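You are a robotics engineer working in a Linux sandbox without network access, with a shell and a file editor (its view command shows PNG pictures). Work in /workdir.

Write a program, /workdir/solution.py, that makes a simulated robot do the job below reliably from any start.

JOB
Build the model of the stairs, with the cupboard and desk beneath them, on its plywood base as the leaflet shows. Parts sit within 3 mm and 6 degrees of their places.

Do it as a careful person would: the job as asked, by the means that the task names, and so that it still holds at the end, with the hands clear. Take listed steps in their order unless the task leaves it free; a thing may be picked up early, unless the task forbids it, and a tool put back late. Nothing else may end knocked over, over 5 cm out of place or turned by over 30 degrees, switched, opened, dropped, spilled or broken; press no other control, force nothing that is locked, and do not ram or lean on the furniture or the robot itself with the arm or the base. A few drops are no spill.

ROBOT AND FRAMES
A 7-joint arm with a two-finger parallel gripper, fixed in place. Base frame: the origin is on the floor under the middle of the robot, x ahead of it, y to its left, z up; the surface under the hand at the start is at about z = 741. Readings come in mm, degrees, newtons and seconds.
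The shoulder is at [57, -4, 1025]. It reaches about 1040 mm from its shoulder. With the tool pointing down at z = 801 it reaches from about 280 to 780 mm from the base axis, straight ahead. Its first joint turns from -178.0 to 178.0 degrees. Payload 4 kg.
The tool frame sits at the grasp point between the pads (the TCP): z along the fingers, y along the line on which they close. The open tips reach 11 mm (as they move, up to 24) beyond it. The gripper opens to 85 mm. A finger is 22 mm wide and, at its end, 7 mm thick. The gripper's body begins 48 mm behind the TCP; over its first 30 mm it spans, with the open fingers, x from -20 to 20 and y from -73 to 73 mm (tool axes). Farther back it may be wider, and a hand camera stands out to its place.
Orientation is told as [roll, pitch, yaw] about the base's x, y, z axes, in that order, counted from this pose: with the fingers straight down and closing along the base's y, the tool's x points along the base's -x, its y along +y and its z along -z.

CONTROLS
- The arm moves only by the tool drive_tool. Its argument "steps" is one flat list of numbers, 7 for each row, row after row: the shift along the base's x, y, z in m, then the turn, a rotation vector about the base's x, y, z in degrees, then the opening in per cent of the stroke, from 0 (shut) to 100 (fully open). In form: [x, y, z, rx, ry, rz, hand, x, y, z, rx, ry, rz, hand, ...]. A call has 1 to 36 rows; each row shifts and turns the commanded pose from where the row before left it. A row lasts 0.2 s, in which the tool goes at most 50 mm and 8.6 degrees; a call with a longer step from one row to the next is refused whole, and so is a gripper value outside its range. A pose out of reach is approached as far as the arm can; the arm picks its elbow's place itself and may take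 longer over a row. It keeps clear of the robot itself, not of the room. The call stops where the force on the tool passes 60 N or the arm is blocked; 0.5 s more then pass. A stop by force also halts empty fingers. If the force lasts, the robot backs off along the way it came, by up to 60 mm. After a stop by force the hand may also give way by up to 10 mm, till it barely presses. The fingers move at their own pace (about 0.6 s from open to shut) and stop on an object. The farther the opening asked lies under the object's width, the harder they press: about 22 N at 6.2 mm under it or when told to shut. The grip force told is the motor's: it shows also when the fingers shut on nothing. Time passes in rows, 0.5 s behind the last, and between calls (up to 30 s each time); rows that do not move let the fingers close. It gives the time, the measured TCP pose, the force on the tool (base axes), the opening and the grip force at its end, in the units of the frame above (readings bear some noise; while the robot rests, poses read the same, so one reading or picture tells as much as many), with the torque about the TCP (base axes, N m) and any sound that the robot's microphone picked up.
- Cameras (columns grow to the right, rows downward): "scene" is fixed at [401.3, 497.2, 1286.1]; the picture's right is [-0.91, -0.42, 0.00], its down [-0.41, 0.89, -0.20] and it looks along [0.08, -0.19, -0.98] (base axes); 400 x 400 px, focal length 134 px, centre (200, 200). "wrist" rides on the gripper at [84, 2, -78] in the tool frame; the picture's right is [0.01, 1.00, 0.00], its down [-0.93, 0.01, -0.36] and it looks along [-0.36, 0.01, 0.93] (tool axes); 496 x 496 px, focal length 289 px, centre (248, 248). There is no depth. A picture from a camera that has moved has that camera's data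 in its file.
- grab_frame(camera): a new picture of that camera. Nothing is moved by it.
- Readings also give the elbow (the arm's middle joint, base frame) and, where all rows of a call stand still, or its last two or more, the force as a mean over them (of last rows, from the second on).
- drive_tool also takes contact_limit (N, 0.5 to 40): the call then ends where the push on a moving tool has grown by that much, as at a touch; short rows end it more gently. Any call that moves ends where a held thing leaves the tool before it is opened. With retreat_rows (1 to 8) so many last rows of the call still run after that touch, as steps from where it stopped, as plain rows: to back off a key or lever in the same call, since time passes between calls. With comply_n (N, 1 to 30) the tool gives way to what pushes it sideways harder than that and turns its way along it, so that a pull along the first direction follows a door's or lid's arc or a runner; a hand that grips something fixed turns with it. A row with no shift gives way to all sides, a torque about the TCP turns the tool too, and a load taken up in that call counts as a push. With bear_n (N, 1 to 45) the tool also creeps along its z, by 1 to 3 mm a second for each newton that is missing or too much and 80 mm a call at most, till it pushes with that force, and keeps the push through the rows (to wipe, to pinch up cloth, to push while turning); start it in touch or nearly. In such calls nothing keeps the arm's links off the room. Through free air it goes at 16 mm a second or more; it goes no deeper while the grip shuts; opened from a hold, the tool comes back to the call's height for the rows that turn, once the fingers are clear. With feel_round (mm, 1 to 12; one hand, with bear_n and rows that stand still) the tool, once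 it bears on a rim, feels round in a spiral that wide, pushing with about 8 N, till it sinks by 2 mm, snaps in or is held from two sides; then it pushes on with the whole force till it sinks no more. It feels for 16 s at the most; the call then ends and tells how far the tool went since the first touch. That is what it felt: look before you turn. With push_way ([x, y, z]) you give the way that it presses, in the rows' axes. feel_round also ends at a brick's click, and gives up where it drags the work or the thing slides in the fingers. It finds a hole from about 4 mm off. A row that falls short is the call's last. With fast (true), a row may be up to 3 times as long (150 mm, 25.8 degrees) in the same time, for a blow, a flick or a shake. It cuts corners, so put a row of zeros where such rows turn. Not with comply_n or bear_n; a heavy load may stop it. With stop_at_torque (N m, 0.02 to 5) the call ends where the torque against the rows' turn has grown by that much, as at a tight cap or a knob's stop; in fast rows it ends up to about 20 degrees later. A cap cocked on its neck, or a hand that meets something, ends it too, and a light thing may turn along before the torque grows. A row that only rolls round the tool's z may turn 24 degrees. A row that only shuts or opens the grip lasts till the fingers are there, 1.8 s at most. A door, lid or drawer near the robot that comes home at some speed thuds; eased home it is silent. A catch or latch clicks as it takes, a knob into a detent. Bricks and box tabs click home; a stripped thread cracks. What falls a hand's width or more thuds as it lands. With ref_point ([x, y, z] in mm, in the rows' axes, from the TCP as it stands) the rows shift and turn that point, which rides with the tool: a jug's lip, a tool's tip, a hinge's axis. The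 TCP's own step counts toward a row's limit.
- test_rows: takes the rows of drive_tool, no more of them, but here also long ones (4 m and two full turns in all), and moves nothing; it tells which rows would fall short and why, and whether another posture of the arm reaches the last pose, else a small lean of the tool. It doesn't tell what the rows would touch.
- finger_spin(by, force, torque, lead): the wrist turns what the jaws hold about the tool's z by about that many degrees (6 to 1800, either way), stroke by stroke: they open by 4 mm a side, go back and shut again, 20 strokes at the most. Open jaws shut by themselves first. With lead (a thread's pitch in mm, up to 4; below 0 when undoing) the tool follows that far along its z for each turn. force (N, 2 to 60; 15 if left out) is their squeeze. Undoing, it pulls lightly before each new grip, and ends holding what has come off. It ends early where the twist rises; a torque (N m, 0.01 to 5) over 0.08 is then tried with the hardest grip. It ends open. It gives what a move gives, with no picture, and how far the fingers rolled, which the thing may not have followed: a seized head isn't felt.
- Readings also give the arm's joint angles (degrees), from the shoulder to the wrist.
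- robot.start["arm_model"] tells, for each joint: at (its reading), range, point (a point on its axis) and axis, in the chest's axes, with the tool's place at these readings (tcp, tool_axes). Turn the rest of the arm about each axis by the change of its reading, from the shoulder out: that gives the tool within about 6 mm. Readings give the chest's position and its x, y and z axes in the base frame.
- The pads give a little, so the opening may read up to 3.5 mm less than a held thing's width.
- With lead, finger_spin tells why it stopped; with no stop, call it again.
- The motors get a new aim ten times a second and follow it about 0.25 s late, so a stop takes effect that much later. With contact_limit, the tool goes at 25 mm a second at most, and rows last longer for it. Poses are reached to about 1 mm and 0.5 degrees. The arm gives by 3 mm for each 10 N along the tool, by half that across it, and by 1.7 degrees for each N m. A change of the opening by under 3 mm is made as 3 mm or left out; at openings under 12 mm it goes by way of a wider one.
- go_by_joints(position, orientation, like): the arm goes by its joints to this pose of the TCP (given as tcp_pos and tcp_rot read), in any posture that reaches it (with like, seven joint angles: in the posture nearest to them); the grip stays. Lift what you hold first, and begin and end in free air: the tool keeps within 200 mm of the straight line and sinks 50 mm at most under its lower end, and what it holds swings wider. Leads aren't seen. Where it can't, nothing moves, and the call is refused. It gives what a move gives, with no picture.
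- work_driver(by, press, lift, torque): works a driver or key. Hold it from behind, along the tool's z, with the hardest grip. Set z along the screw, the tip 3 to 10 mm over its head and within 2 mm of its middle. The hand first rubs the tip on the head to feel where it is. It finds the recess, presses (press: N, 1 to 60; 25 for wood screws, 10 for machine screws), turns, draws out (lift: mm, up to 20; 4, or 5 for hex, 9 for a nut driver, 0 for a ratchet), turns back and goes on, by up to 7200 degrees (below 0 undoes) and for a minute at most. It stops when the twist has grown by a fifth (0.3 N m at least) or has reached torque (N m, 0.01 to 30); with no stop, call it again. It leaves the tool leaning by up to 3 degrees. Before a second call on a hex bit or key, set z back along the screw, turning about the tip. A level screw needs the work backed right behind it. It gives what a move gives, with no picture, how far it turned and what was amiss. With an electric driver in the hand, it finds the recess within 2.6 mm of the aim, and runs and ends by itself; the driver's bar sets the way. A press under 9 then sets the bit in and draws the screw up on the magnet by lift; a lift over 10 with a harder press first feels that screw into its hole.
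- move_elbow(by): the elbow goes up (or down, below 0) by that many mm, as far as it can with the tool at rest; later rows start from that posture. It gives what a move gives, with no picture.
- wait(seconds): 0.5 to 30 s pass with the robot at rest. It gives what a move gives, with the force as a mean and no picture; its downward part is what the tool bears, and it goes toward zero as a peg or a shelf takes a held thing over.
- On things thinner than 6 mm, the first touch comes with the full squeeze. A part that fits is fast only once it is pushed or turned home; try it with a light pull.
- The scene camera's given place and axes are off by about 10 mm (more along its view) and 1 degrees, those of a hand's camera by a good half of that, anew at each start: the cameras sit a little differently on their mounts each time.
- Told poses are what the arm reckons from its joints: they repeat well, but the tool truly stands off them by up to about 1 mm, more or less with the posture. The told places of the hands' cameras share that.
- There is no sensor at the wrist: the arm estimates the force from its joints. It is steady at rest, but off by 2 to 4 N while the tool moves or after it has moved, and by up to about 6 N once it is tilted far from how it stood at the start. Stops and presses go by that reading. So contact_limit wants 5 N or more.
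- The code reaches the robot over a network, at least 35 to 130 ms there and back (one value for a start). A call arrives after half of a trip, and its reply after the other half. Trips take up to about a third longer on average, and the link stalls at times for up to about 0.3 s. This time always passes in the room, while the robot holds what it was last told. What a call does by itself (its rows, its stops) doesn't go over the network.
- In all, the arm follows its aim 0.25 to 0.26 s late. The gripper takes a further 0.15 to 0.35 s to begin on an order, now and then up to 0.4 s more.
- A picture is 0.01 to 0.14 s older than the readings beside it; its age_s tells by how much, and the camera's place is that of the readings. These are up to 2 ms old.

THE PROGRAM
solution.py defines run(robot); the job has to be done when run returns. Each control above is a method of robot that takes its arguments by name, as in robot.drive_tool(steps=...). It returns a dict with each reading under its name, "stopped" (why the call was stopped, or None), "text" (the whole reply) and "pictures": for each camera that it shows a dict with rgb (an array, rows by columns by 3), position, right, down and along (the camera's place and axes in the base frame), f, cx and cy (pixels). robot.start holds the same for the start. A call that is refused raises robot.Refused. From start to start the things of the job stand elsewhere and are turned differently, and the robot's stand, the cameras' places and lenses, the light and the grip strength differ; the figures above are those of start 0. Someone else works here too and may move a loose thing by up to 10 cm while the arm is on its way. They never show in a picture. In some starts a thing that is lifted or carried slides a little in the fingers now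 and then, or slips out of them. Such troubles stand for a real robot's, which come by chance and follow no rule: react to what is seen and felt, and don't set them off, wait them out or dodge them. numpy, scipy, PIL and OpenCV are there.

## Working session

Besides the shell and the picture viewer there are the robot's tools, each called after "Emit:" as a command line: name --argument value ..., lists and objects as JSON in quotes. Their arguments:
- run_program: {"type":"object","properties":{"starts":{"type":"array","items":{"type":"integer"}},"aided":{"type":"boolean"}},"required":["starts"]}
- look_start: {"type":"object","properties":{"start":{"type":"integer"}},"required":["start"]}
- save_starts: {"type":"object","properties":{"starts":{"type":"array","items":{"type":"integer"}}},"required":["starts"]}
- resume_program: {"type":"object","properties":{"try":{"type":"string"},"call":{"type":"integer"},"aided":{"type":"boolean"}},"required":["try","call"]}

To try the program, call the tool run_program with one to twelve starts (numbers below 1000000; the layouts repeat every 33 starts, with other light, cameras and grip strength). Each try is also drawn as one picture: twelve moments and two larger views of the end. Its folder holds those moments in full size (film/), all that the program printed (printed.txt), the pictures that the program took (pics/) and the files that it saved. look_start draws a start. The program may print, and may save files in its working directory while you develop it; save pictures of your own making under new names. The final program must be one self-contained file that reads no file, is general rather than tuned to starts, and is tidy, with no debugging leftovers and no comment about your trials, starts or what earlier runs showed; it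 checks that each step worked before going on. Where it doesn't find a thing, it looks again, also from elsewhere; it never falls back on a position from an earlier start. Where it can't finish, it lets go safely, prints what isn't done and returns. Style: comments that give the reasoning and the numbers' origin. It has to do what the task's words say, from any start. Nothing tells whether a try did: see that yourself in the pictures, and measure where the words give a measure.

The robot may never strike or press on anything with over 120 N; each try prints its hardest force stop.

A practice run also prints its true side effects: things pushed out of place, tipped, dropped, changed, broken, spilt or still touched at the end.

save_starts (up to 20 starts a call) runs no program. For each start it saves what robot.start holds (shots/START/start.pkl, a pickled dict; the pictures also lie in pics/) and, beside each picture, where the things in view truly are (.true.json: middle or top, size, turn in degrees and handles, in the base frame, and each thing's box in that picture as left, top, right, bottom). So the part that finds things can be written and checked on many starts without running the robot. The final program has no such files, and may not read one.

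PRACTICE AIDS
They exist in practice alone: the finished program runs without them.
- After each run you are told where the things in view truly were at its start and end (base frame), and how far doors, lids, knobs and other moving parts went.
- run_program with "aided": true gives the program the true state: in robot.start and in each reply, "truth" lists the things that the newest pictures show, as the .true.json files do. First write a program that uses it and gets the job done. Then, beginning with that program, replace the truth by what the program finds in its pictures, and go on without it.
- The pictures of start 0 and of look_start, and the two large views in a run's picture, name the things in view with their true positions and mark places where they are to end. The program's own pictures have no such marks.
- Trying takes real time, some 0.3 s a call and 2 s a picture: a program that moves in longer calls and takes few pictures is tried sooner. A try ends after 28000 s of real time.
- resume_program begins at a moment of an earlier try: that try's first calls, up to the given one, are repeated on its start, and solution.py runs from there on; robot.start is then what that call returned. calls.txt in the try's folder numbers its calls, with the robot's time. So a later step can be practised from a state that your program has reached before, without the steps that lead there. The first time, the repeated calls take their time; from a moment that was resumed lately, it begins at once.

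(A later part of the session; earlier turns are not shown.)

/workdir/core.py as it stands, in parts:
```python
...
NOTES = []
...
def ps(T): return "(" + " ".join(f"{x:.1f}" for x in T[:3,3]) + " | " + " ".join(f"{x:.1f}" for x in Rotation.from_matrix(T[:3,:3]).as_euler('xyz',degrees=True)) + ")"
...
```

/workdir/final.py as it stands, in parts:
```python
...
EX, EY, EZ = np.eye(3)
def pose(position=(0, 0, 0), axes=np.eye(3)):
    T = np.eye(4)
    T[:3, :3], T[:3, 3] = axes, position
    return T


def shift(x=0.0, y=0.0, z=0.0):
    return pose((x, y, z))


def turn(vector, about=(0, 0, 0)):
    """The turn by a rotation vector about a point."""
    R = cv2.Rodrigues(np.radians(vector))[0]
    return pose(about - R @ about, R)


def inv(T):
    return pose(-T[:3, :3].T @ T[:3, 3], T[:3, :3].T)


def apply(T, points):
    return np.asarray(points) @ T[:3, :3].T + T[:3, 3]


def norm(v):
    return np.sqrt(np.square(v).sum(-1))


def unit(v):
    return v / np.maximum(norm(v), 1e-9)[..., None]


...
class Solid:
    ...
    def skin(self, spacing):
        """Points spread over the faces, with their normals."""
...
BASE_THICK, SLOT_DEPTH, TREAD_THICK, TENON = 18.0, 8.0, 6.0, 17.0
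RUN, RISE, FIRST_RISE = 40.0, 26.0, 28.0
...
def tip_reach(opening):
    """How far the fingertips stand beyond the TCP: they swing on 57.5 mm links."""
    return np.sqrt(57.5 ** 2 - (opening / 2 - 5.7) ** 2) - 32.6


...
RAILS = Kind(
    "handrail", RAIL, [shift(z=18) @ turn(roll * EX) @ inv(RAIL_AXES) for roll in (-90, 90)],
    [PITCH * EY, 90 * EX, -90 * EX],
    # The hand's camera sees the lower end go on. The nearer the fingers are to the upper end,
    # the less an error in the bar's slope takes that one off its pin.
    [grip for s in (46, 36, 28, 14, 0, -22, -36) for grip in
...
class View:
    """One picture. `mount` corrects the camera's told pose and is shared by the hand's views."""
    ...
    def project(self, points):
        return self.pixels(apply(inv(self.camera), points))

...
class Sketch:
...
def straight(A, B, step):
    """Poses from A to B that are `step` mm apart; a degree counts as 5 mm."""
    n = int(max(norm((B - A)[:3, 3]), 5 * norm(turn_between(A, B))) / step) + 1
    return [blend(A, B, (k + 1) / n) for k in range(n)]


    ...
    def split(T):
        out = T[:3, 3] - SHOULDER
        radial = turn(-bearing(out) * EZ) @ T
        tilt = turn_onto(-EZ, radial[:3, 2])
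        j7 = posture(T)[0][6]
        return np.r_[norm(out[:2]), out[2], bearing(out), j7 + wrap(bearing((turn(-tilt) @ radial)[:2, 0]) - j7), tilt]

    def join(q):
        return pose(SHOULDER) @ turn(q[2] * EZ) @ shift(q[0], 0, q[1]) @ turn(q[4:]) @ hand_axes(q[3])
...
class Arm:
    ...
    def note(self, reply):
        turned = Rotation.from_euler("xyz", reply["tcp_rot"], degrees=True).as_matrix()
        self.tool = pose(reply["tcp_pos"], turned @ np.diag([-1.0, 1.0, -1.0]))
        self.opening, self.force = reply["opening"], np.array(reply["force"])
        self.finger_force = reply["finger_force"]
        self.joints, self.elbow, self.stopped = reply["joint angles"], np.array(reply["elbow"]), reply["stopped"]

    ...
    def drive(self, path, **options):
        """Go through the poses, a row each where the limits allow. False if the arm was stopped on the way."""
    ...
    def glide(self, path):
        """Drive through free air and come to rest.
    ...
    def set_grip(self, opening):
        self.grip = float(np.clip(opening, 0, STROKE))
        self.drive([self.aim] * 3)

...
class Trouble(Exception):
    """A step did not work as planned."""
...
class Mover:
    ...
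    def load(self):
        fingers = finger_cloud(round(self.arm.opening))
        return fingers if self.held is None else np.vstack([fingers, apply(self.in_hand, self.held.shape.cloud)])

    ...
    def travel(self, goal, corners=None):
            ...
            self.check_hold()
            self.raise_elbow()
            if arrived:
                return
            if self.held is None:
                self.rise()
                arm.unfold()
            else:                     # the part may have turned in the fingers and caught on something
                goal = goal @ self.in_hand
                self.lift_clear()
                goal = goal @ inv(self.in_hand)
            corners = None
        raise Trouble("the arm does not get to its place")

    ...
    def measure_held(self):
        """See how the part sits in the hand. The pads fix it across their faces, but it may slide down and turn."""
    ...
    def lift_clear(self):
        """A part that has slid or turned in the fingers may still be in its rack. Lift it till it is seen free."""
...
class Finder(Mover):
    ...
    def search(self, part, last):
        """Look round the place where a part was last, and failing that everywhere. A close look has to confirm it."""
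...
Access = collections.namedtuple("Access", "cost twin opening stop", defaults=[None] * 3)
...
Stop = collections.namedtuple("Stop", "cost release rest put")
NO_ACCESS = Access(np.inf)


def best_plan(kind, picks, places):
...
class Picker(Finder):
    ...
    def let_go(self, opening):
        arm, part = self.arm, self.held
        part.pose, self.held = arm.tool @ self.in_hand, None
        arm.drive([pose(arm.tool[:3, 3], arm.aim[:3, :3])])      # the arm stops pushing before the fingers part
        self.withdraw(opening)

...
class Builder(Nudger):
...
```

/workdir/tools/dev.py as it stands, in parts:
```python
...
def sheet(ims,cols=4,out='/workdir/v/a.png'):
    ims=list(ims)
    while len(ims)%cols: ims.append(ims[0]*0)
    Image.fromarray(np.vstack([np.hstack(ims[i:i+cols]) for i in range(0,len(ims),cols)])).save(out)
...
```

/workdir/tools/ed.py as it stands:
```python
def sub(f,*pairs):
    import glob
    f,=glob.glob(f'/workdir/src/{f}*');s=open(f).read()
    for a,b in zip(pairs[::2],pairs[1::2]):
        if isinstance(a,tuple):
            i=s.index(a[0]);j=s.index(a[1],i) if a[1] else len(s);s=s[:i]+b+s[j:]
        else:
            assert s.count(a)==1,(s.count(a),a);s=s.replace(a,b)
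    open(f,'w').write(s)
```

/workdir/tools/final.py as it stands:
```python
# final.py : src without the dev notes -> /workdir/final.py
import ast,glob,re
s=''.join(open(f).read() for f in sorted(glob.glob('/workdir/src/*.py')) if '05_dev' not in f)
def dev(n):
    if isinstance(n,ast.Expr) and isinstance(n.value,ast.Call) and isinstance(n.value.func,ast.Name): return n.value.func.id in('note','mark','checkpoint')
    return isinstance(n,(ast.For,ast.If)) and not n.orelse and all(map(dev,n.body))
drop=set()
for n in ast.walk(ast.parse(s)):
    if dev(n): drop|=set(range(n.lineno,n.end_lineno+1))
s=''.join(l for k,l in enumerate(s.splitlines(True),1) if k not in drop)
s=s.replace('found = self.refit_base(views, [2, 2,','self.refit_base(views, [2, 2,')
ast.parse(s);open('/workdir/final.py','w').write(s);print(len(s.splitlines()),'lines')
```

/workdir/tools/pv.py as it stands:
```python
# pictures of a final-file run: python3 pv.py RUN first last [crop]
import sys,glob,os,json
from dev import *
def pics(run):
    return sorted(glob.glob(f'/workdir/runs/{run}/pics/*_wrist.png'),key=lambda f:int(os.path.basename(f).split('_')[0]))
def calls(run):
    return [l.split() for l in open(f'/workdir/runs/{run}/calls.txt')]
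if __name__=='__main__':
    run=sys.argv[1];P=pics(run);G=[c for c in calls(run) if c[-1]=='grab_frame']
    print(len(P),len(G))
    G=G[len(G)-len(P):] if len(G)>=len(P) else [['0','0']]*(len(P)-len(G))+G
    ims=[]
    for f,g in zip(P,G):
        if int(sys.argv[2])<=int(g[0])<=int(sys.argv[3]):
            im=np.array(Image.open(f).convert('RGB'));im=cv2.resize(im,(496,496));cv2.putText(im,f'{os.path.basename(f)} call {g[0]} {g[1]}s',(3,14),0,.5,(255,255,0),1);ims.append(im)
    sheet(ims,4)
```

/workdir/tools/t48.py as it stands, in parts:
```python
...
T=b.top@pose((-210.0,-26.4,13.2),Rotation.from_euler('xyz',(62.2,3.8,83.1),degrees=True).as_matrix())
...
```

View /workdir/v/a.png

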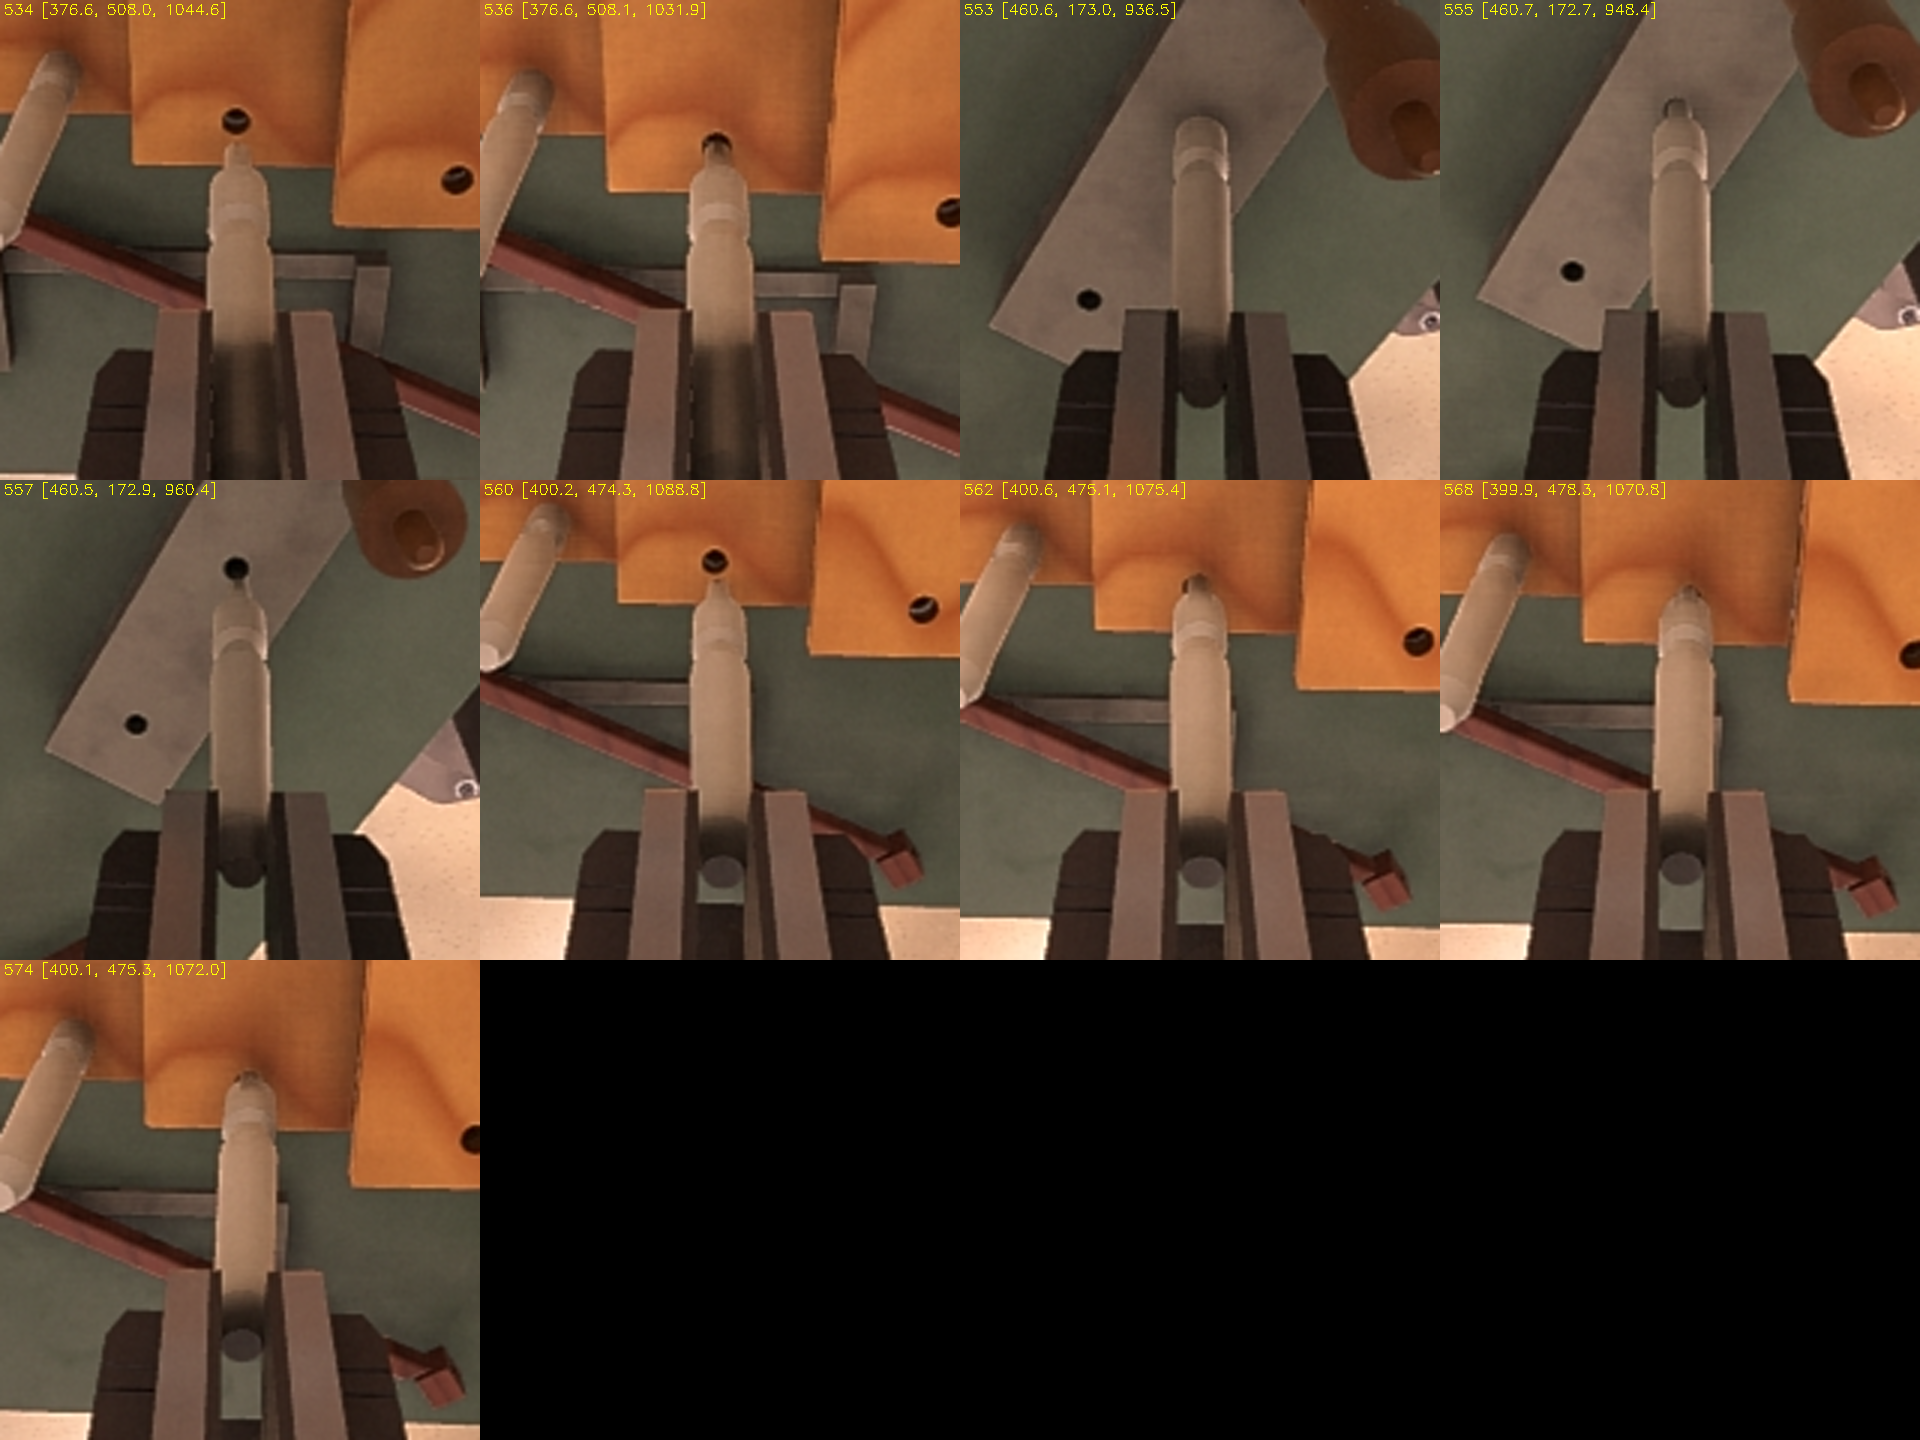

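```bash
cd /workdir; grep -n "note(" src/60_bench.py src/80_hands.py src/90_builder.py | cut -c1-220 | head -30; cat src/05_dev.py | head -70; cat tools/e2.py | head -80
```

```text
src/60_bench.py:217:            if self.held: note(" way", *[np.round(apply(inv(self.base) @ T @ self.in_hand, self.held.shape.centre)).astype(int) for T in corners or []])
src/60_bench.py:237:            note(" NOT ARRIVED", ps(inv(goal) @ arm.tool), arm.force, np.round(arm.joints))
src/60_bench.py:284:        note(" held", view.id, found.support, int(found.count), ps(inv(pads) @ found.pose @ inv(before)), view.opening, against(view, self.held, found.pose))
src/60_bench.py:301:            note(" HIGHER", room.gap(points), room.height(points))
src/60_bench.py:310:                arm.note(arm.robot.move_elbow(by=float(sunk)))
src/80_hands.py:76:        note(" remeasure", views[-1].id, score, ps(inv(self.base) @ T))
src/80_hands.py:84:                note(" better", better, ps(inv(self.base) @ U))
src/80_hands.py:95:        note("pick", part.kind.name, plan.cost, grip.cost, plan.pick.cost, plan.place.cost, plan.pick.opening, plan.place.opening, ps(grip.pose))
src/80_hands.py:111:        note(" at", ps(inv(tool) @ arm.tool), arm.force)
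src/80_hands.py:116:        note(" shut", arm.opening, ps(inv(tool) @ arm.tool), arm.force, arm.finger_force, arm.grip)
src/80_hands.py:175:            note(" down", ps(inv(tool) @ arm.tool), arm.force, bool(arm.stopped), "J", np.round(arm.joints), arm.elbow)
src/80_hands.py:293:                note("stopover", plan.cost, ps(inv(self.base) @ release))
src/90_builder.py:33:        note(" sight", view.id, found.support, int(found.count), ps(inv(self.base @ part.place) @ found.pose @ part.place))
src/90_builder.py:50:        note(" swung", found.support, int(found.count), off)
src/90_builder.py:75:            note(" hover", ps(inv(model) @ arm.tool @ self.in_hand @ inv(pose((0, 0, 0), place[:3, :3])) - pose(place[:3, 3], np.zeros((3, 3)))), arm.force)
src/90_builder.py:84:            note(" down", ps(inv(model) @ arm.tool @ self.in_hand @ inv(pose((0, 0, 0), place[:3, :3])) - pose(place[:3, 3], np.zeros((3, 3)))), arm.force, bool(arm.stopped))
src/90_builder.py:91:                    note(" felt" if search else " push", ps(inv(model) @ arm.tool @ self.in_hand @ inv(pose((0, 0, 0), place[:3, :3])) - pose(place[:3, 3], np.zeros((3, 3)))), arm.force, bool(arm.sto
src/90_builder.py:114:        note("INSPECT", part.kind.name, found.support, ps(inv(model @ part.place) @ found.pose), against(view, part, model @ part.place))
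src/90_builder.py:122:        note("SECOND", views[0].id, score, ps(inv(model @ part.place) @ T))
src/90_builder.py:142:        note("LEAN", angle, *supports.values())
src/90_builder.py:156:            note("REVIEW", part.kind.name, found.support, int(found.count), ps(off), views[0].id)
src/90_builder.py:161:                note(" doubt", score, ps(inv(self.base @ part.place) @ T))
src/90_builder.py:186:                note("STRAIGHTEN", ps(inv(tool) @ arm.tool), arm.force)
src/90_builder.py:274:                note("TROUBLE", error)
NOTES = []
def note(*a):
    s = " ".join(f"{x:.2f}" if isinstance(x, (float, np.floating)) else str(x) for x in a)
    NOTES.append(s)
    if ECHO[0]: print(s)
ECHO = [False]
import warnings; warnings.simplefilter("ignore")
def ps(T): return "(" + " ".join(f"{x:.1f}" for x in T[:3,3]) + " | " + " ".join(f"{x:.1f}" for x in Rotation.from_matrix(T[:3,:3]).as_euler('xyz',degrees=True)) + ")"
MARKS = []
def mark(view, shape, T):
    MARKS.append((getattr(view, "id", -1), next(k for k, v in globals().items() if v is shape), T))
def against(view, part, T):
    c = apply(T, part.shape.centre)
    near = [t for t in getattr(view, "truth", None) or [] if t["name"].split()[-1] in part.kind.name or part.kind.name in t["name"]]
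    if not near: return ""
    t = min(near, key=lambda t: norm(t["centre"] - c))
    return f"TRUE {np.round(t['centre'] - c, 1)} foot {t['foot_top_z'][0] - apply(T, part.shape.corners)[:, 2].min():.1f} tilt {t.get('tilt')}"
def checkpoint(*a): pass
_prepare=Builder.prepare;_run=run;_B=Builder
def run(robot):
    global Builder
    b=begin(robot);Builder=lambda *a:b
    if RESUME: b.prepare=lambda:None
    try: _run(b.arm.robot)
    except Exception: note(traceback.format_exc());print(traceback.format_exc()[-300:])
    checkpoint(b,'end');finish(b)
```

```bash
cd /workdir; grep -h "HELD" runs/033_start*/notes.txt | head -8 | cut -c1-200; ls runs | cut -c1-3 | uniq -c | tr '\n' ' '; cat build.sh; cat tools/e6.py
```

```text
      1 003       1 004       1 005       2 006       1 007       1 008       1 009       4 010       6 011       4 012       4 013       1 014       8 015       1 016       6 017       1 018       1 019       1 020       8 021      12 024       1 025       1 026       1 027      12 028      12 029       1 031      10 032      10 033       6 034       1 035       4 036      10 037 #!/bin/sh
# build.sh [dev file]: core.py = the program; solution.py = program (+ dev file)
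cd /workdir; cat src/*.py > core.py
if [ -n "$1" ]; then cat core.py tools/devlog.py "$@" > solution.py; else cp core.py solution.py; fi
# forced drops (practice of the recovery only); a part that cannot be recovered is skipped with its dependants
P_DROP=0.4
_carry=Builder.carry;_drive=Arm.drive;_measure=Builder.measure_held
def carry(self,T):
    p=self.held
    if not hasattr(self.arm,'rng'): self.arm.rng=np.random.default_rng(int(abs(self.base[0,3])*1000))
    self.arm.armed=not hasattr(p,'tested') and self.arm.rng.random()<P_DROP;p.tested=True
    try: _carry(self,T)
    finally: self.arm.armed=False
def drive(self,path,**o):
    if not(getattr(self,'armed',False) and len(path)>7): return _drive(self,path,**o)
    self.armed=False;rows=[]
    for goal in path:
        for T in straight(self.aim,goal,42):
            rows.append([*(T-self.aim)[:3,3]/1000,*turn_between(self.aim,T),100*self.grip/STROKE]);self.aim=T
    k=int(self.rng.random()**1.3*min(len(rows)-2,32));note('FORCED row',k,'of',len(rows));rows=rows[:k+3]
    for r in rows[k:]: r[6]=min(100,100*(self.opening+12)/STROKE)
    self.note(self.robot.drive_tool(steps=np.ravel(rows).tolist()));self.aim=self.tool;self.grip=self.opening;self.stopped='left the tool'
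    return False
Builder.carry=carry;Arm.drive=drive
def build(self):
    turns,trouble,skip=collections.Counter(),None,set()
    for part in iter(lambda: next((p for p in self.parts if not p.fitted and p not in skip and all(m.fitted for m in p.mates)),None),None):
        turns[part]+=1
        if turns[part]==1: self.tries.clear();checkpoint(self,str(self.parts.index(part)))
        elif turns[part]>11: skip.add(part);note('TROUBLE G A V E');trouble=None;continue
        try:
            if trouble is None or isinstance(trouble,Replan): self.work_on(part)
            else: self.recover(part);checkpoint(self,f"{self.parts.index(part)}r{turns[part]}")
            trouble=None
            if all(p.fitted for p in self.parts): checkpoint(self,"19");self.review()
        except Trouble as error:
            note("TROUBLE",error);checkpoint(self,f"{self.parts.index(part)}t{turns[part]}");trouble=error
            turns[part]+=11*isinstance(error,Stuck)
Builder.build=build
```

```bash
cd /workdir; cat > tools/sl.py <<'E'
# slides in logged runs
import sys,glob,re,numpy as np,collections
rows=[];picks=collections.Counter()
for f in sorted(sum([glob.glob(f'/workdir/runs/{r}*/notes.txt') for r in sys.argv[1:]],[])):
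    L=open(f).read().split('\n');i=0
    idx=[k for k,l in enumerate(L) if l.startswith('pick')]+[len(L)]
    for a,b in zip(idx,idx[1:]):
        name=re.match(r'pick ([a-z ]+) ',L[a]).group(1);picks[name]+=1
        ev=[];moved=False;big=0
        for l in L[a:b]:
            if l.startswith(' way'): moved=True
            if l.startswith(' held'):
                v=np.array(re.search(r'\((.*)\)',l).group(1).replace('|','').split(),float)
                s=np.linalg.norm(v[:3]);big=max(big,s)
                if s>2.5: ev.append(f"{'late' if moved else 'lift'} {s:.0f}mm {v[4]:.0f}d "+(l[l.find('TRUE'):][:34] if 'TRUE' in l else ''))
        if big>4:
            out=[l.split()[0] for l in L[a:b] if l.startswith((' down',' push',' felt'))]+[l[8:50] for l in L[a:b] if l.startswith('TROUBLE')]
            rows.append((name,f.split('/')[3],ev,out))
print(dict(picks))
for r in sorted(rows): print(r[0],r[1],'; '.join(r[2])[:110],'|',' '.join(r[3])[:80])
E
python3 tools/sl.py 024 028 029 032 033 034 036 | cut -c1-200
```

```text
{'cupboard': 83, 'desk leg': 66, 'desk well': 71, 'desk lid': 87, 'wall string': 69, 'open string': 71, 'tread': 408, 'baluster': 256, 'newel post': 122, 'handrail': 180}
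baluster 028_start46 late 3mm 0d TRUE [-0.3  2.3  0.4] foot 0.9 til; late 3mm 6d TRUE [ 0.5 -2.7  6.3] foot 6.7 til; late 7mm -9d T | down felt down felt down felt down the baluster does not go in
baluster 028_start46 late 5mm 3d TRUE [-0.  -1.6  1. ] foot -0.8 ti | down felt down felt down felt down the baluster does not go in
cupboard 032_start78 late 6mm 6d TRUE [ 0.8 -0.1  0.8] foot 0.6 til | down
desk leg 029_start46 late 8mm -0d TRUE [-0.  -0.6  2.5] foot 3.1 til | down felt
desk leg 032_start78 late 6mm -0d TRUE [ 0.6 -0.7  0.7] foot 0.9 til | down
desk well 024_start42 late 7mm -1d TRUE [-2.2 -0.1  0.7] foot 0.0 til | down
desk well 028_start48 late 7mm 6d TRUE [ 0.4 -1.   0.5] foot 1.2 til | down
desk well 033_start77 late 5mm -0d TRUE [0.2 0.7 1.6] foot 2.2 tilt 0 | down
desk well 033_start83 late 4mm 0d TRUE [ 0.2 -0.   0.2] foot 0.6 til | down
handrail 024_start34 lift 9mm -1d TRUE [ 0.2  0.2 -2.6] foot -110.1  | down
handrail 024_start37 lift 13mm 0d  | down
handrail 028_start46 lift 3mm -0d TRUE [ 0.5 -0.8  3.6] foot -103.4 ; late 12mm -0d TRUE [-0.9  1.2 15.5] foot 15.8 ti | down
handrail 028_start48 late 6mm -0d  | down felt down felt down felt down the handrail does not go in
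open string 024_start17 lift 15mm 0d TRUE [0.1 0.7 1.4] foot 2.4 tilt 0 | down
open string 024_start37 late 6mm 0d TRUE [-0.3 -0.1  1.5] foot 0.6 til | down
open string 028_start35 lift 19mm -1d TRUE [ 0.1 -0.1 -2.7] foot -2.9 ti; late 5mm 1d TRUE [-0.6  0.3  1.6] foot 1.0 til | down
open string 028_start44 lift 5mm -7d TRUE [ 0.4 -0.4  0.7] foot -0.4 ti | the open string slipped out of the fingers
open string 032_start75 late 6mm -0d TRUE [ 0.  -1.   0.9] foot 0.1 til | down
open string 033_start74 lift 17mm 0d TRUE [-0.  -0.5  1. ] foot 1.7 til | down
open string 036_start104 late 5mm 0d TRUE [0.2 0.2 1.5] foot 1.9 tilt 0 | down
tread 036_start103 late 6mm 0d TRUE [ 0.3 -0.1  1. ] foot 1.3 til | down
wall string 028_start39 late 6mm -1d TRUE [-1.6 -0.2  0.9] foot 1.9 til | down felt
wall string 029_start68 late 7mm -0d TRUE [-0.2 -0.1  0.8] foot 1.1 til | down
wall string 029_start72 lift 12mm 1d TRUE [ 0.3 -0.5  0.5] foot 1.5 til | down
wall string 032_start35 late 6mm -0d TRUE [0.1 0.1 0.9] foot 0.9 tilt 1 | down
```

```bash
cd /workdir; cat > tools/sl2.py <<'E'
import sys,glob,re,numpy as np,collections
for f in sorted(sum([glob.glob(f'/workdir/runs/{r}*/notes.txt') for r in sys.argv[1:]],[])):
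    L=open(f).read().split('\n')
    idx=[k for k,l in enumerate(L) if l.startswith('pick')]+[len(L)]
    for a,b in zip(idx,idx[1:]):
        name=re.match(r'pick ([a-z ]+) ',L[a]).group(1)
        if name not in('baluster','newel post'): continue
        E=[np.array(re.search(r'TRUE \[(.*?)\]',l).group(1).split(),float) for l in L[a:b] if l.startswith(' held') and 'TRUE' in l]
        out=[l.split()[0] for l in L[a:b] if l.startswith((' down',' push',' felt',' HIGHER'))]+[l[8:50] for l in L[a:b] if l.startswith('TROUBLE')]
        if any(3<np.linalg.norm(e)<30 for e in E) or len(out)>1: print(name,f.split('/')[3],*[e for e in E[:3] if np.linalg.norm(e)<30],' '.join(out)[:90])
E
python3 tools/sl2.py 024 028 029 032 033 034 036 | cut -c1-200; sed -n 1,60p tools/devlog.py | cut -c1-240
```

```text
baluster 028_start46 [ 0.  -1.   0.9] [-0.1 -0.2  1.4] [ 0.3 -0.3  1.5] down felt down felt down felt down the baluster does not go in
baluster 028_start46 [ 0.7 -0.9  1.7] [-1.8 -2.4 -1. ] [-2.2 -2.4 -0.8] down felt down felt down felt down the baluster does not go in
baluster 028_start46 [ 0.6 -1.7  0.7] [-0.  -0.7  1.2] [-0.3  2.3  0.4] down felt down felt down felt down the baluster does not go in
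baluster 028_start46 [ 0.4 -3.4  2.1] [ 0.4 -1.6  1.8] [ 0.2 -1.5  2.6] down
baluster 034_start100 [-0.9  0.2 -0.3] [-0.2 -0.3  0.5] down the tread lies where the hand cannot take  the tread lies where the hand cannot take 
newel post 034_start101 [ 0.3 -0.1  0.9] [0.1 0.8 0.5] [-0.2  0.   0.5] down the newel post does not sit in its place the wall string cannot be found
newel post 034_start101 [-1.2  0.1  0. ] [-0.3  1.1 -0.2] down the wall string lies a little otherwise th the wall string lies a little otherwise th
baluster 034_start52 [0.2 0.6 0.2] [ 0.  -0.   0.9] [0.6 0.3 1.3] down the newel post cannot be found the newel post cannot be found the newel post cannot b
newel post 034_start81 [ 0.  -1.6 -1.2] [-0.3 -1.3 -1.1] HIGHER there is no free way for the arm the newel post cannot be found the newel post cann


# ---- DEV ----
import pickle, time, traceback, os, base64
np.set_printoptions(precision=2,suppress=True,linewidth=200)
LOG=[];CHECK={};RESUME=None
class Spy:
    def __init__(s,r): s.r=r; s.n=0; s.start=r.start; s.Refused=r.Refused; s.last=r.start; s.truth=None
    def __getattr__(s,k):
        f=getattr(s.r,k)
        def g(**kw):
            s.n+=1
            try: o=f(**kw)
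            except s.r.Refused as e: note('REFUSED',k,e); s.n-=1; raise
            if o.get('truth') is not None: s.truth=o['truth']
            if k!='grab_frame':
                s.last=o
                extra=[l for l in o['text'].split('\n') if l.split(':')[0] not in('t','tcp_pos','tcp_rot','force','torque','opening','finger_force','joint angles','elbow','chest position','chest axes') and not l.startswith(('joints allow','
                if extra or k!='drive_tool': note(f'  [{s.n}]',k,' / '.join(extra)[:300].replace('out of reach, approached as far as the arm can:','OOR'),[int(x) for x in o['joint angles']])
            return o
        return g
_view=Arm.view
def _logged(self):
    v=_view(self); v.id=len(LOG); v.truth=self.robot.truth
    LOG.append(dict(jpg=cv2.imencode('.jpg',v.rgb,[1,93,cv2.IMWRITE_JPEG_SAMPLING_FACTOR,cv2.IMWRITE_JPEG_SAMPLING_FACTOR_444])[1],f=v.f,told=v.told,tool=v.tool,opening=v.opening,call=self.robot.n,truth=self.robot.truth))
    return v
Arm.view=_logged
def checkpoint(b,name):
    a=b.arm;CHECK[name]=dict(call=a.robot.n,aim=a.aim,grip=a.grip,strength=a.strength,camera=a.camera,mount=a.mount.copy(),parts=[(p.pose,p.fitted) for p in b.parts],held=b.parts.index(b.held) if b.held else None,
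        own={k:(tuple(v) if isinstance(v,Grip) else v) for k,v in vars(b).items() if k not in('arm','parts','held','unknown','handled','tries','prepare')})
    note('== checkpoint',name,'call',a.robot.n,'t',a.robot.last['t'],'real',int(time.time()-T0))
def begin(robot):
    global T0;T0=time.time()
    robot=Spy(robot)
    if not RESUME: return Builder(robot,leaflet_steps())
    c=pickle.loads(base64.b64decode(RESUME));robot.n=c['call'];robot.start=robot.wait(seconds=.5)
    b=Builder(robot,leaflet_steps());restore(b,c);return b
def restore(b,c):
    a=b.arm;a.aim,a.grip,a.camera,a.mount=c['aim'],c['grip'],c['camera'],c['mount'];vars(b).update(c['own']);a.strength=c.get('strength',50)
    for p,(T,f) in zip(b.parts,c['parts']): p.pose,p.fitted=T,f
    b.held=None if c['held'] is None else b.parts[c['held']];b.unknown=[]
def finish(b):
    open('notes.txt','w').write('\n'.join(NOTES)+'\n')
    pickle.dump(dict(log=LOG,base=b.base,mount=b.arm.mount,marks=MARKS,check=CHECK),open('log.pkl','wb'))
```

```bash
cd /workdir; cat > tools/hr.py <<'E'
# close-ups of both handrail ends in the last pictures of final-file runs. args: RUN start:x,y,z,turn (true wall string middle) ...
import sys
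from pv import *
ims=[]
for a in sys.argv[2:]:
    s,v=a.split(':');x,y,z,t=map(float,v.split(','));M=shift(x,y,z)@turn(t*EZ)@shift(0,-40,-74)
    V=[View(dict(json.load(open(f[:-3]+'json')),rgb=np.array(Image.open(f).convert('RGB')))) for f in pics(f'{sys.argv[1]}_start{s}')[-7:]]
    for name,p in (('upper',(98,-40,240)),('lower',(-102,-40,110))):
        P=apply(M,p);ok=[v for v in V if (abs(v.project(P)-248)<215).all() and v.project(P)[1]<300]
        ok.sort(key=lambda v:abs(unit(v.eye-P)[2])+norm(v.eye-P)/600+0.4*abs(unit(v.eye-P)@M[:3,0]))
        v=ok[0];c=v.project(P);h=v.f*32/norm(v.eye-P);k=300/(2*h)
        im=cv2.warpAffine(v.rgb,np.array([[k,0,-(c[0]-h)*k],[0,k,-(c[1]-h)*k]]),(300,300),flags=cv2.INTER_CUBIC)
        im=(255*(im/255.)**0.7).astype(np.uint8);cv2.putText(im,f'{s} {name}',(3,16),0,.55,(255,255,0),1);ims.append(im)
sheet(ims,6)
E
cd tools; python3 hr.py 037 20:506,292,828,-57.5 21:354,500,835,-39 22:544,-112,838,-97 23:486,453,825,-46 24:565,66,825,-96 25:534,-52,840,-89 27:518,317,842,-59 28:660,165,822,-84 29:508,369,838,-49
```

```text
(no output)
```

View /workdir/v/a.png

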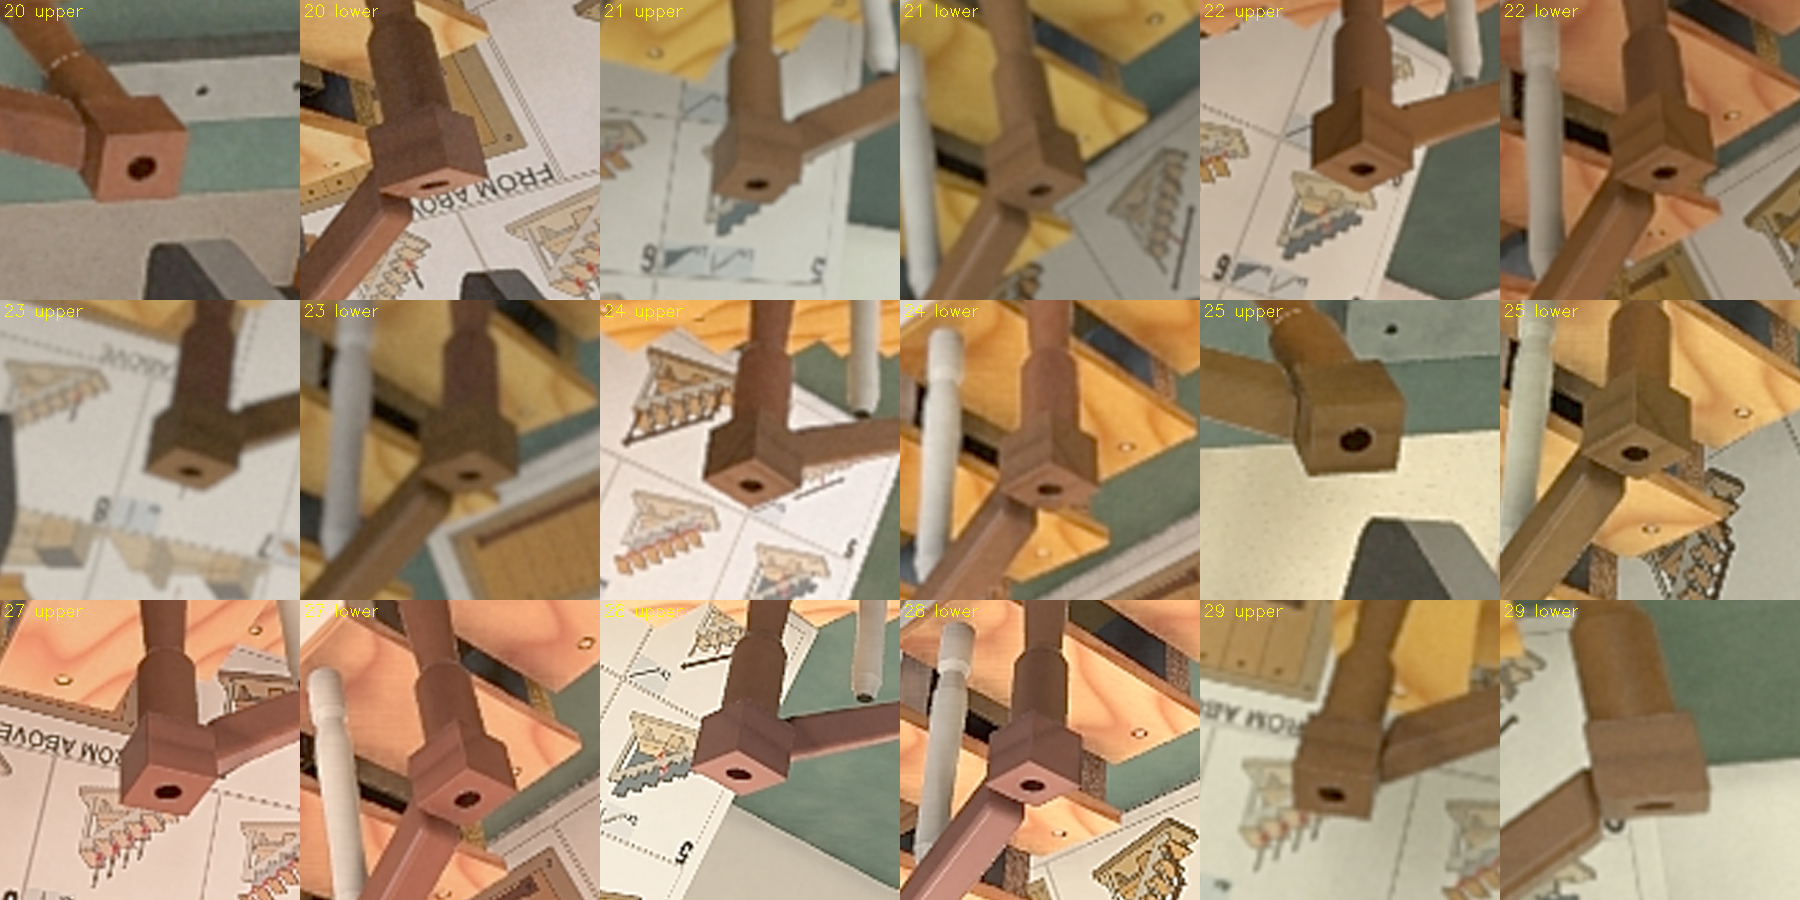

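```bash
cd /workdir; cp final.py final_037.py; mkdir -p keep/26; cp runs/037_start26/pics/{0[0-3]?,5[3-8]?}_wrist.* keep/26/; rm -rf runs/*/pics; cd tools; python3 - <<'E'
from ed import sub
sub('10', '''        self.balance = self.skin.mean(0)       # the centre of mass, near enough
''', '')
sub('10', '''    @functools.cached_property
    def wire(self):''', '''    @functools.cached_property
    def balance(self):
        """The centre of mass, near enough."""
        return self.skin.mean(0)

    @functools.cached_property
    def wire(self):''')
E
sed -n 125,192p ../src/80_hands.py; sed -n 250,303p ../src/60_bench.py
```

```text
    def way_out(self):
        """The corners of the way by which a part that has just been gripped is lifted out of its rack.

        A string may stand jammed askew in one slot. Its other end is raised first, and swung into line with the slot.
        """
        start, part = self.arm.aim, self.held
        skew = (bearing(part.pose[:2, 0]) - self.heading(0)) % 180 - 90
        for slot in apply(self.base, STRING_SLOTS):
            local = apply(inv(part.pose), slot[None])
            if part.kind in STRINGS and part.pose[2, 2] > 0.95 and abs(skew) > 3 and part.shape.distance(local)[0] < 0:
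                raised = shift(z=3) @ turn(np.copysign(7, local[0, 0]) * part.pose[:3, 1], slot) @ start
                return [start, raised] + [turn(-skew * EZ, slot) @ T for T in (raised, shift(z=26) @ start)]
        return [start, shift(z=24) @ start]

    def carry(self, T):
        """Lift the part that has just been gripped, see that it has come along, and bring it to pose T."""
        arm, gripped, way = self.arm, self.gripped, self.way_out()
        corners = self.low_route(way[-1], T @ inv(gripped))
        arm.glide([U for A, B in zip(way, way[1:]) for U in straight(A, B, 6)])
        self.lift_clear()
        as_planned = corners and self.gripped is gripped and norm((arm.aim - way[-1])[:3, 3]) < 3
        goal = T @ inv(self.in_hand)
        self.travel(goal, corners[:-1] + [goal] if as_planned else None)

    def withdraw(self, opening):
        """Open the fingers and draw them off the part."""
        arm, (_, across, along) = self.arm, abs(self.arm.aim[2, :3])
        end = arm.aim @ shift(z=-35)
        arm.set_grip(opening)
        # A finger that lies under the part would take it along. So the hand opens on as that finger gains room.
        for _ in range(4 if across > 0.6 else 0):
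            arm.drive([arm.aim @ shift(z=-2.5)])
            arm.set_grip(arm.grip + max(5 * along / across, 3.2))
        arm.glide(straight(arm.aim, end, 9))

    def let_go(self, opening):
        arm, part = self.arm, self.held
        part.pose, self.held = arm.tool @ self.in_hand, None
        arm.drive([pose(arm.tool[:3, 3], arm.aim[:3, :3])])      # the arm stops pushing before the fingers part
        self.withdraw(opening)

    def set_down(self, T, opening):
        """Lower the held part to a pose till it touches, and let go."""
        arm = self.arm
        self.travel(shift(z=30) @ T @ inv(self.in_hand))
        with contextlib.suppress(Trouble):
            self.measure_held()
        if self.held is not None:
            tool = T @ inv(self.in_hand)
            arm.drive(straight(shift(z=20) @ tool, shift(z=-6) @ tool, 2), contact_limit=5)
            note(" down", ps(inv(tool) @ arm.tool), arm.force, bool(arm.stopped), "J", np.round(arm.joints), arm.elbow)
            self.let_go(opening)

    def put_back(self):
        """Let go of the held part where it cannot fall: where it was taken, or else on whatever is under it."""
        arm = self.arm
        with contextlib.suppress(Trouble):
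            self.set_down(*self.taken)
        if self.held is not None:
            arm.drive(straight(arm.aim, shift(z=self.top[2, 3] - arm.aim[2, 3]) @ arm.aim, 4), contact_limit=6)
            self.let_go(self.taken[1])

    def settled(self, shape, level):
        """How a part comes to rest on mat, racks and base, from a pose on the mat that may cut through them."""
        points = apply(inv(self.base) @ level, np.vstack([shape.cloud, shape.skin, shape.edges[:, 0]]))
        ground = np.full(len(points), -BASE_THICK)
        for bar in (bar for fixed in RACKS + [BASE] for bar in fixed.opaque):
            over = bar.distance(points * (1, 1, 0) + (1 - BASE_THICK) * EZ) < -0.7
        if part is not None and (arm.opening < arm.grip + 1.5 or "left the tool" in str(arm.stopped)):
            part.pose, self.held = arm.tool @ self.in_hand, None
            raise Trouble(f"the {part.kind.name} slipped out of the fingers")

    def least_support(self, part):
        """How much of its outline has to show for a part to count as seen. Less after each try: it may be faint."""
        return part.kind.clear * max(0.66 - 0.06 * self.tries.total(), 0.33)

    def measure_held(self):
        """See how the part sits in the hand. The pads fix it across their faces, but it may slide down and turn."""
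        self.check_hold()
        view, shape, blockers = self.arm.view(), self.held.shape, self.blockers([self.held])
        pads = view.tool @ shift(z=tip_reach(view.opening) - 10)
        before, down = inv(pads) @ view.tool @ self.gripped, unit(-pads[2, :3] * (1, 0, 1))

        def slid(found):
            slide = inv(pads) @ found.pose @ inv(before)
            return norm(slide[:3, 3]) + norm(turn_between(np.eye(4), slide))

        def tried(slide, start):
            return fit(shape, pads @ slide @ inv(pads) @ start, [view], [0.5, 0.4, 0.6, 0.5, 0.8, 0.4], pads, blockers,
                       (4, 2.5, 1.5, 1.5))
        drops = [pose(d * down) for d in range(0, 16, 3)]
        asides = [pose(d * np.cross(EY, down)) for d in range(-6, 7, 3)]
        turns, cants = [turn(a * EY) for a in range(-12, 13, 3)], [turn(a * EX) for a in range(-12, 13, 3)]
        found = tried(np.eye(4), pads @ before)
        rounds = [[A @ B for A in shifts for B in twists if not np.allclose(A, B)] for shifts, twists in
                  ((drops, turns), (asides, turns[2:-2]), ([inv(drops[1])] + drops[:2], cants))]
        if self.held.kind is RAILS:       # it is seen edge on, so a shift and a turn together can look like neither
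            rounds = [drops + turns]
        for slides in rounds:
            # Edges behind the part bear out many a pose by chance, so a slide has to be seen clearly.
            found = max([found] + [tried(slide, found.pose) for slide in slides],
                        key=lambda f: f.support - 0.03 * np.sqrt(slid(f)))
        note(" held", view.id, found.support, int(found.count), ps(inv(pads) @ found.pose @ inv(before)), view.opening, against(view, self.held, found.pose))
        mark(view, self.held.shape, found.pose)
        if found.support < 0.85 * self.least_support(self.held):
            raise Trouble(f"the {self.held.kind.name} has turned in the fingers")
        self.in_hand = inv(view.tool) @ found.pose
        if slid(found) > 2:
            self.gripped = self.in_hand
        return view

    def lift_clear(self):
        """A part that has slid or turned in the fingers may still be in its rack. Lift it till it is seen free."""
        arm, room = self.arm, self.room()
        for _ in range(4):
            self.measure_held()
            points = apply(arm.tool @ self.in_hand, self.held.shape.cloud)
            if min(room.gap(points), room.height(points)) > min(4, room.gap(points + 30 * EZ) - 1):
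                break
            note(" HIGHER", room.gap(points), room.height(points))
            arm.glide(straight(arm.aim, shift(z=12) @ arm.aim, 6))
```

```bash
cd /workdir/tools; python3 - <<'E'
from ed import sub
sub('60', '''        for _ in range(4):
            self.measure_held()
            points = apply(arm.tool @ self.in_hand, self.held.shape.cloud)''', '''        for _ in range(4):
            points = apply(arm.tool @ self.in_hand, self.held.shape.cloud)''')
sub('60', '''            arm.glide(straight(arm.aim, shift(z=12) @ arm.aim, 6))
''', '''            arm.glide(straight(arm.aim, shift(z=12) @ arm.aim, 6))
            self.measure_held()
''')
sub('60', '''                goal = goal @ self.in_hand
                self.lift_clear()''', '''                goal = goal @ self.in_hand
                self.measure_held()
                self.lift_clear()''')
sub('80', '''        arm, gripped, way = self.arm, self.gripped, self.way_out()
''', '''        arm, part, gripped, way = self.arm, self.held, self.gripped, self.way_out()
''')
sub('80', '''        self.lift_clear()
        as_planned''', '''        self.measure_held()
        # A slender part that has come only half of the way is poorly held, and seen too nearly
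        # end on for such a slide to be measured well. A post is then still in its hole.
        if part.kind.ends and apply(arm.tool @ self.in_hand - part.pose, part.shape.centre)[2] < LIFT / 2:
            arm.drive(straight(arm.aim, way[0], 2), contact_limit=5)
            note(" SET BACK", ps(inv(way[0]) @ arm.tool))
            self.let_go(self.taken[1])
            raise Trouble(f"the {part.kind.name} slid in the fingers")
        self.lift_clear()
        as_planned''')
sub('80', 'return [start, shift(z=24) @ start]', 'return [start, shift(z=LIFT) @ start]')
sub('80', 'for T in (raised, shift(z=26) @ start)]', 'for T in (raised, shift(z=LIFT + 2) @ start)]')
sub('80', '''NO_ACCESS = Access(np.inf)
''', '''NO_ACCESS = Access(np.inf)
LIFT = TENON + 7         # takes any part out of its rack
''')
sub('80', '''            note(" down", ps(inv(tool) @ arm.tool), arm.force, bool(arm.stopped), "J", np.round(arm.joints), arm.elbow)
''', '''            note(" down", ps(inv(tool) @ arm.tool), arm.force, bool(arm.stopped), "J", np.round(arm.joints), arm.elbow)
            upright_post = not self.held.shape.flat_sided and T[2, 2] > 0.9
            if upright_post and (arm.tool - tool)[2, 3] > TENON / 2:      # beside its hole it would topple
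                arm.drive([arm.aim] * 2, bear_n=self.held.kind.push, push_way=[0, 0, -1], feel_round=4)
                arm.aim = arm.tool
                note(" FELT HOLE", ps(inv(tool) @ arm.tool))
''')
sub('05', 'import warnings; warnings.simplefilter("ignore")', 'import warnings; warnings.showwarning = lambda m, c, f, l, *a: NOTES.append(f"WARNING {m} {f[-20:]} {l}")')
E
cat > e9.py <<'E'
# staged slides at the lift, and staged put-backs of posts (practice of the recovery only)
_way_out=Builder.way_out;_carry=Builder.carry
def way_out(self):
    way=_way_out(self);p=self.held;arm=self.arm
    if not hasattr(arm,'rng'): arm.rng=np.random.default_rng(int(abs(self.base[0,3])*1000))
    p.n=getattr(p,'n',0)+1;d=0
    pts=apply(self.in_hand,np.vstack([p.shape.cloud,p.shape.skin]));pts=pts[abs(pts[:,0])<11];over=tip_reach(arm.opening)-pts[:,2].min()
    steep=arm.aim[2,2]<-0.95
    if not p.shape.flat_sided and p.n<3 and p.pose[2,2]>.9: d=arm.rng.uniform(3,(20 if p.n==1 else 11) if steep else 8)
    elif p.kind is RAILS and p.n==2: d=arm.rng.uniform(3,9)
    elif p.kind is not RAILS and p.n==1 and over>8 and arm.rng.random()<.4: d=arm.rng.uniform(3,min(over-4,18 if steep else 8))
    if d and len(way)==2:
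        g=arm.grip;arm.set_grip(arm.opening+7);arm.glide([shift(z=d)@arm.aim]);arm.set_grip(g);arm.drive([arm.aim]);note('STAGED',d,over,arm.opening)
        return [arm.aim,way[1]]
    return way
def carry(self,T):
    _carry(self,T);p=self.held
    if not p.shape.flat_sided and p.n==1 and self.arm.rng.random()<.25: raise Trouble('STAGED put back')
Builder.way_out=way_out;Builder.carry=carry
print=lambda *a:(note('PRINT',*a),None if str(a[0]).startswith('Trouble') else __import__('builtins').print(*a))
E
cd ..; ./build.sh tools/e2.py tools/e9.py; python3 -c "import solution"; python3 tools/final.py; python3 tools/lint.py; awk 'length>120' final.py; python3 -W error -c "import final"
```

```text
2538 lines
unused arg room 2169
unused name ENOUGH 1183
unused name CELL 801
unused name LEVEL_STEP 801
undefined set()
```

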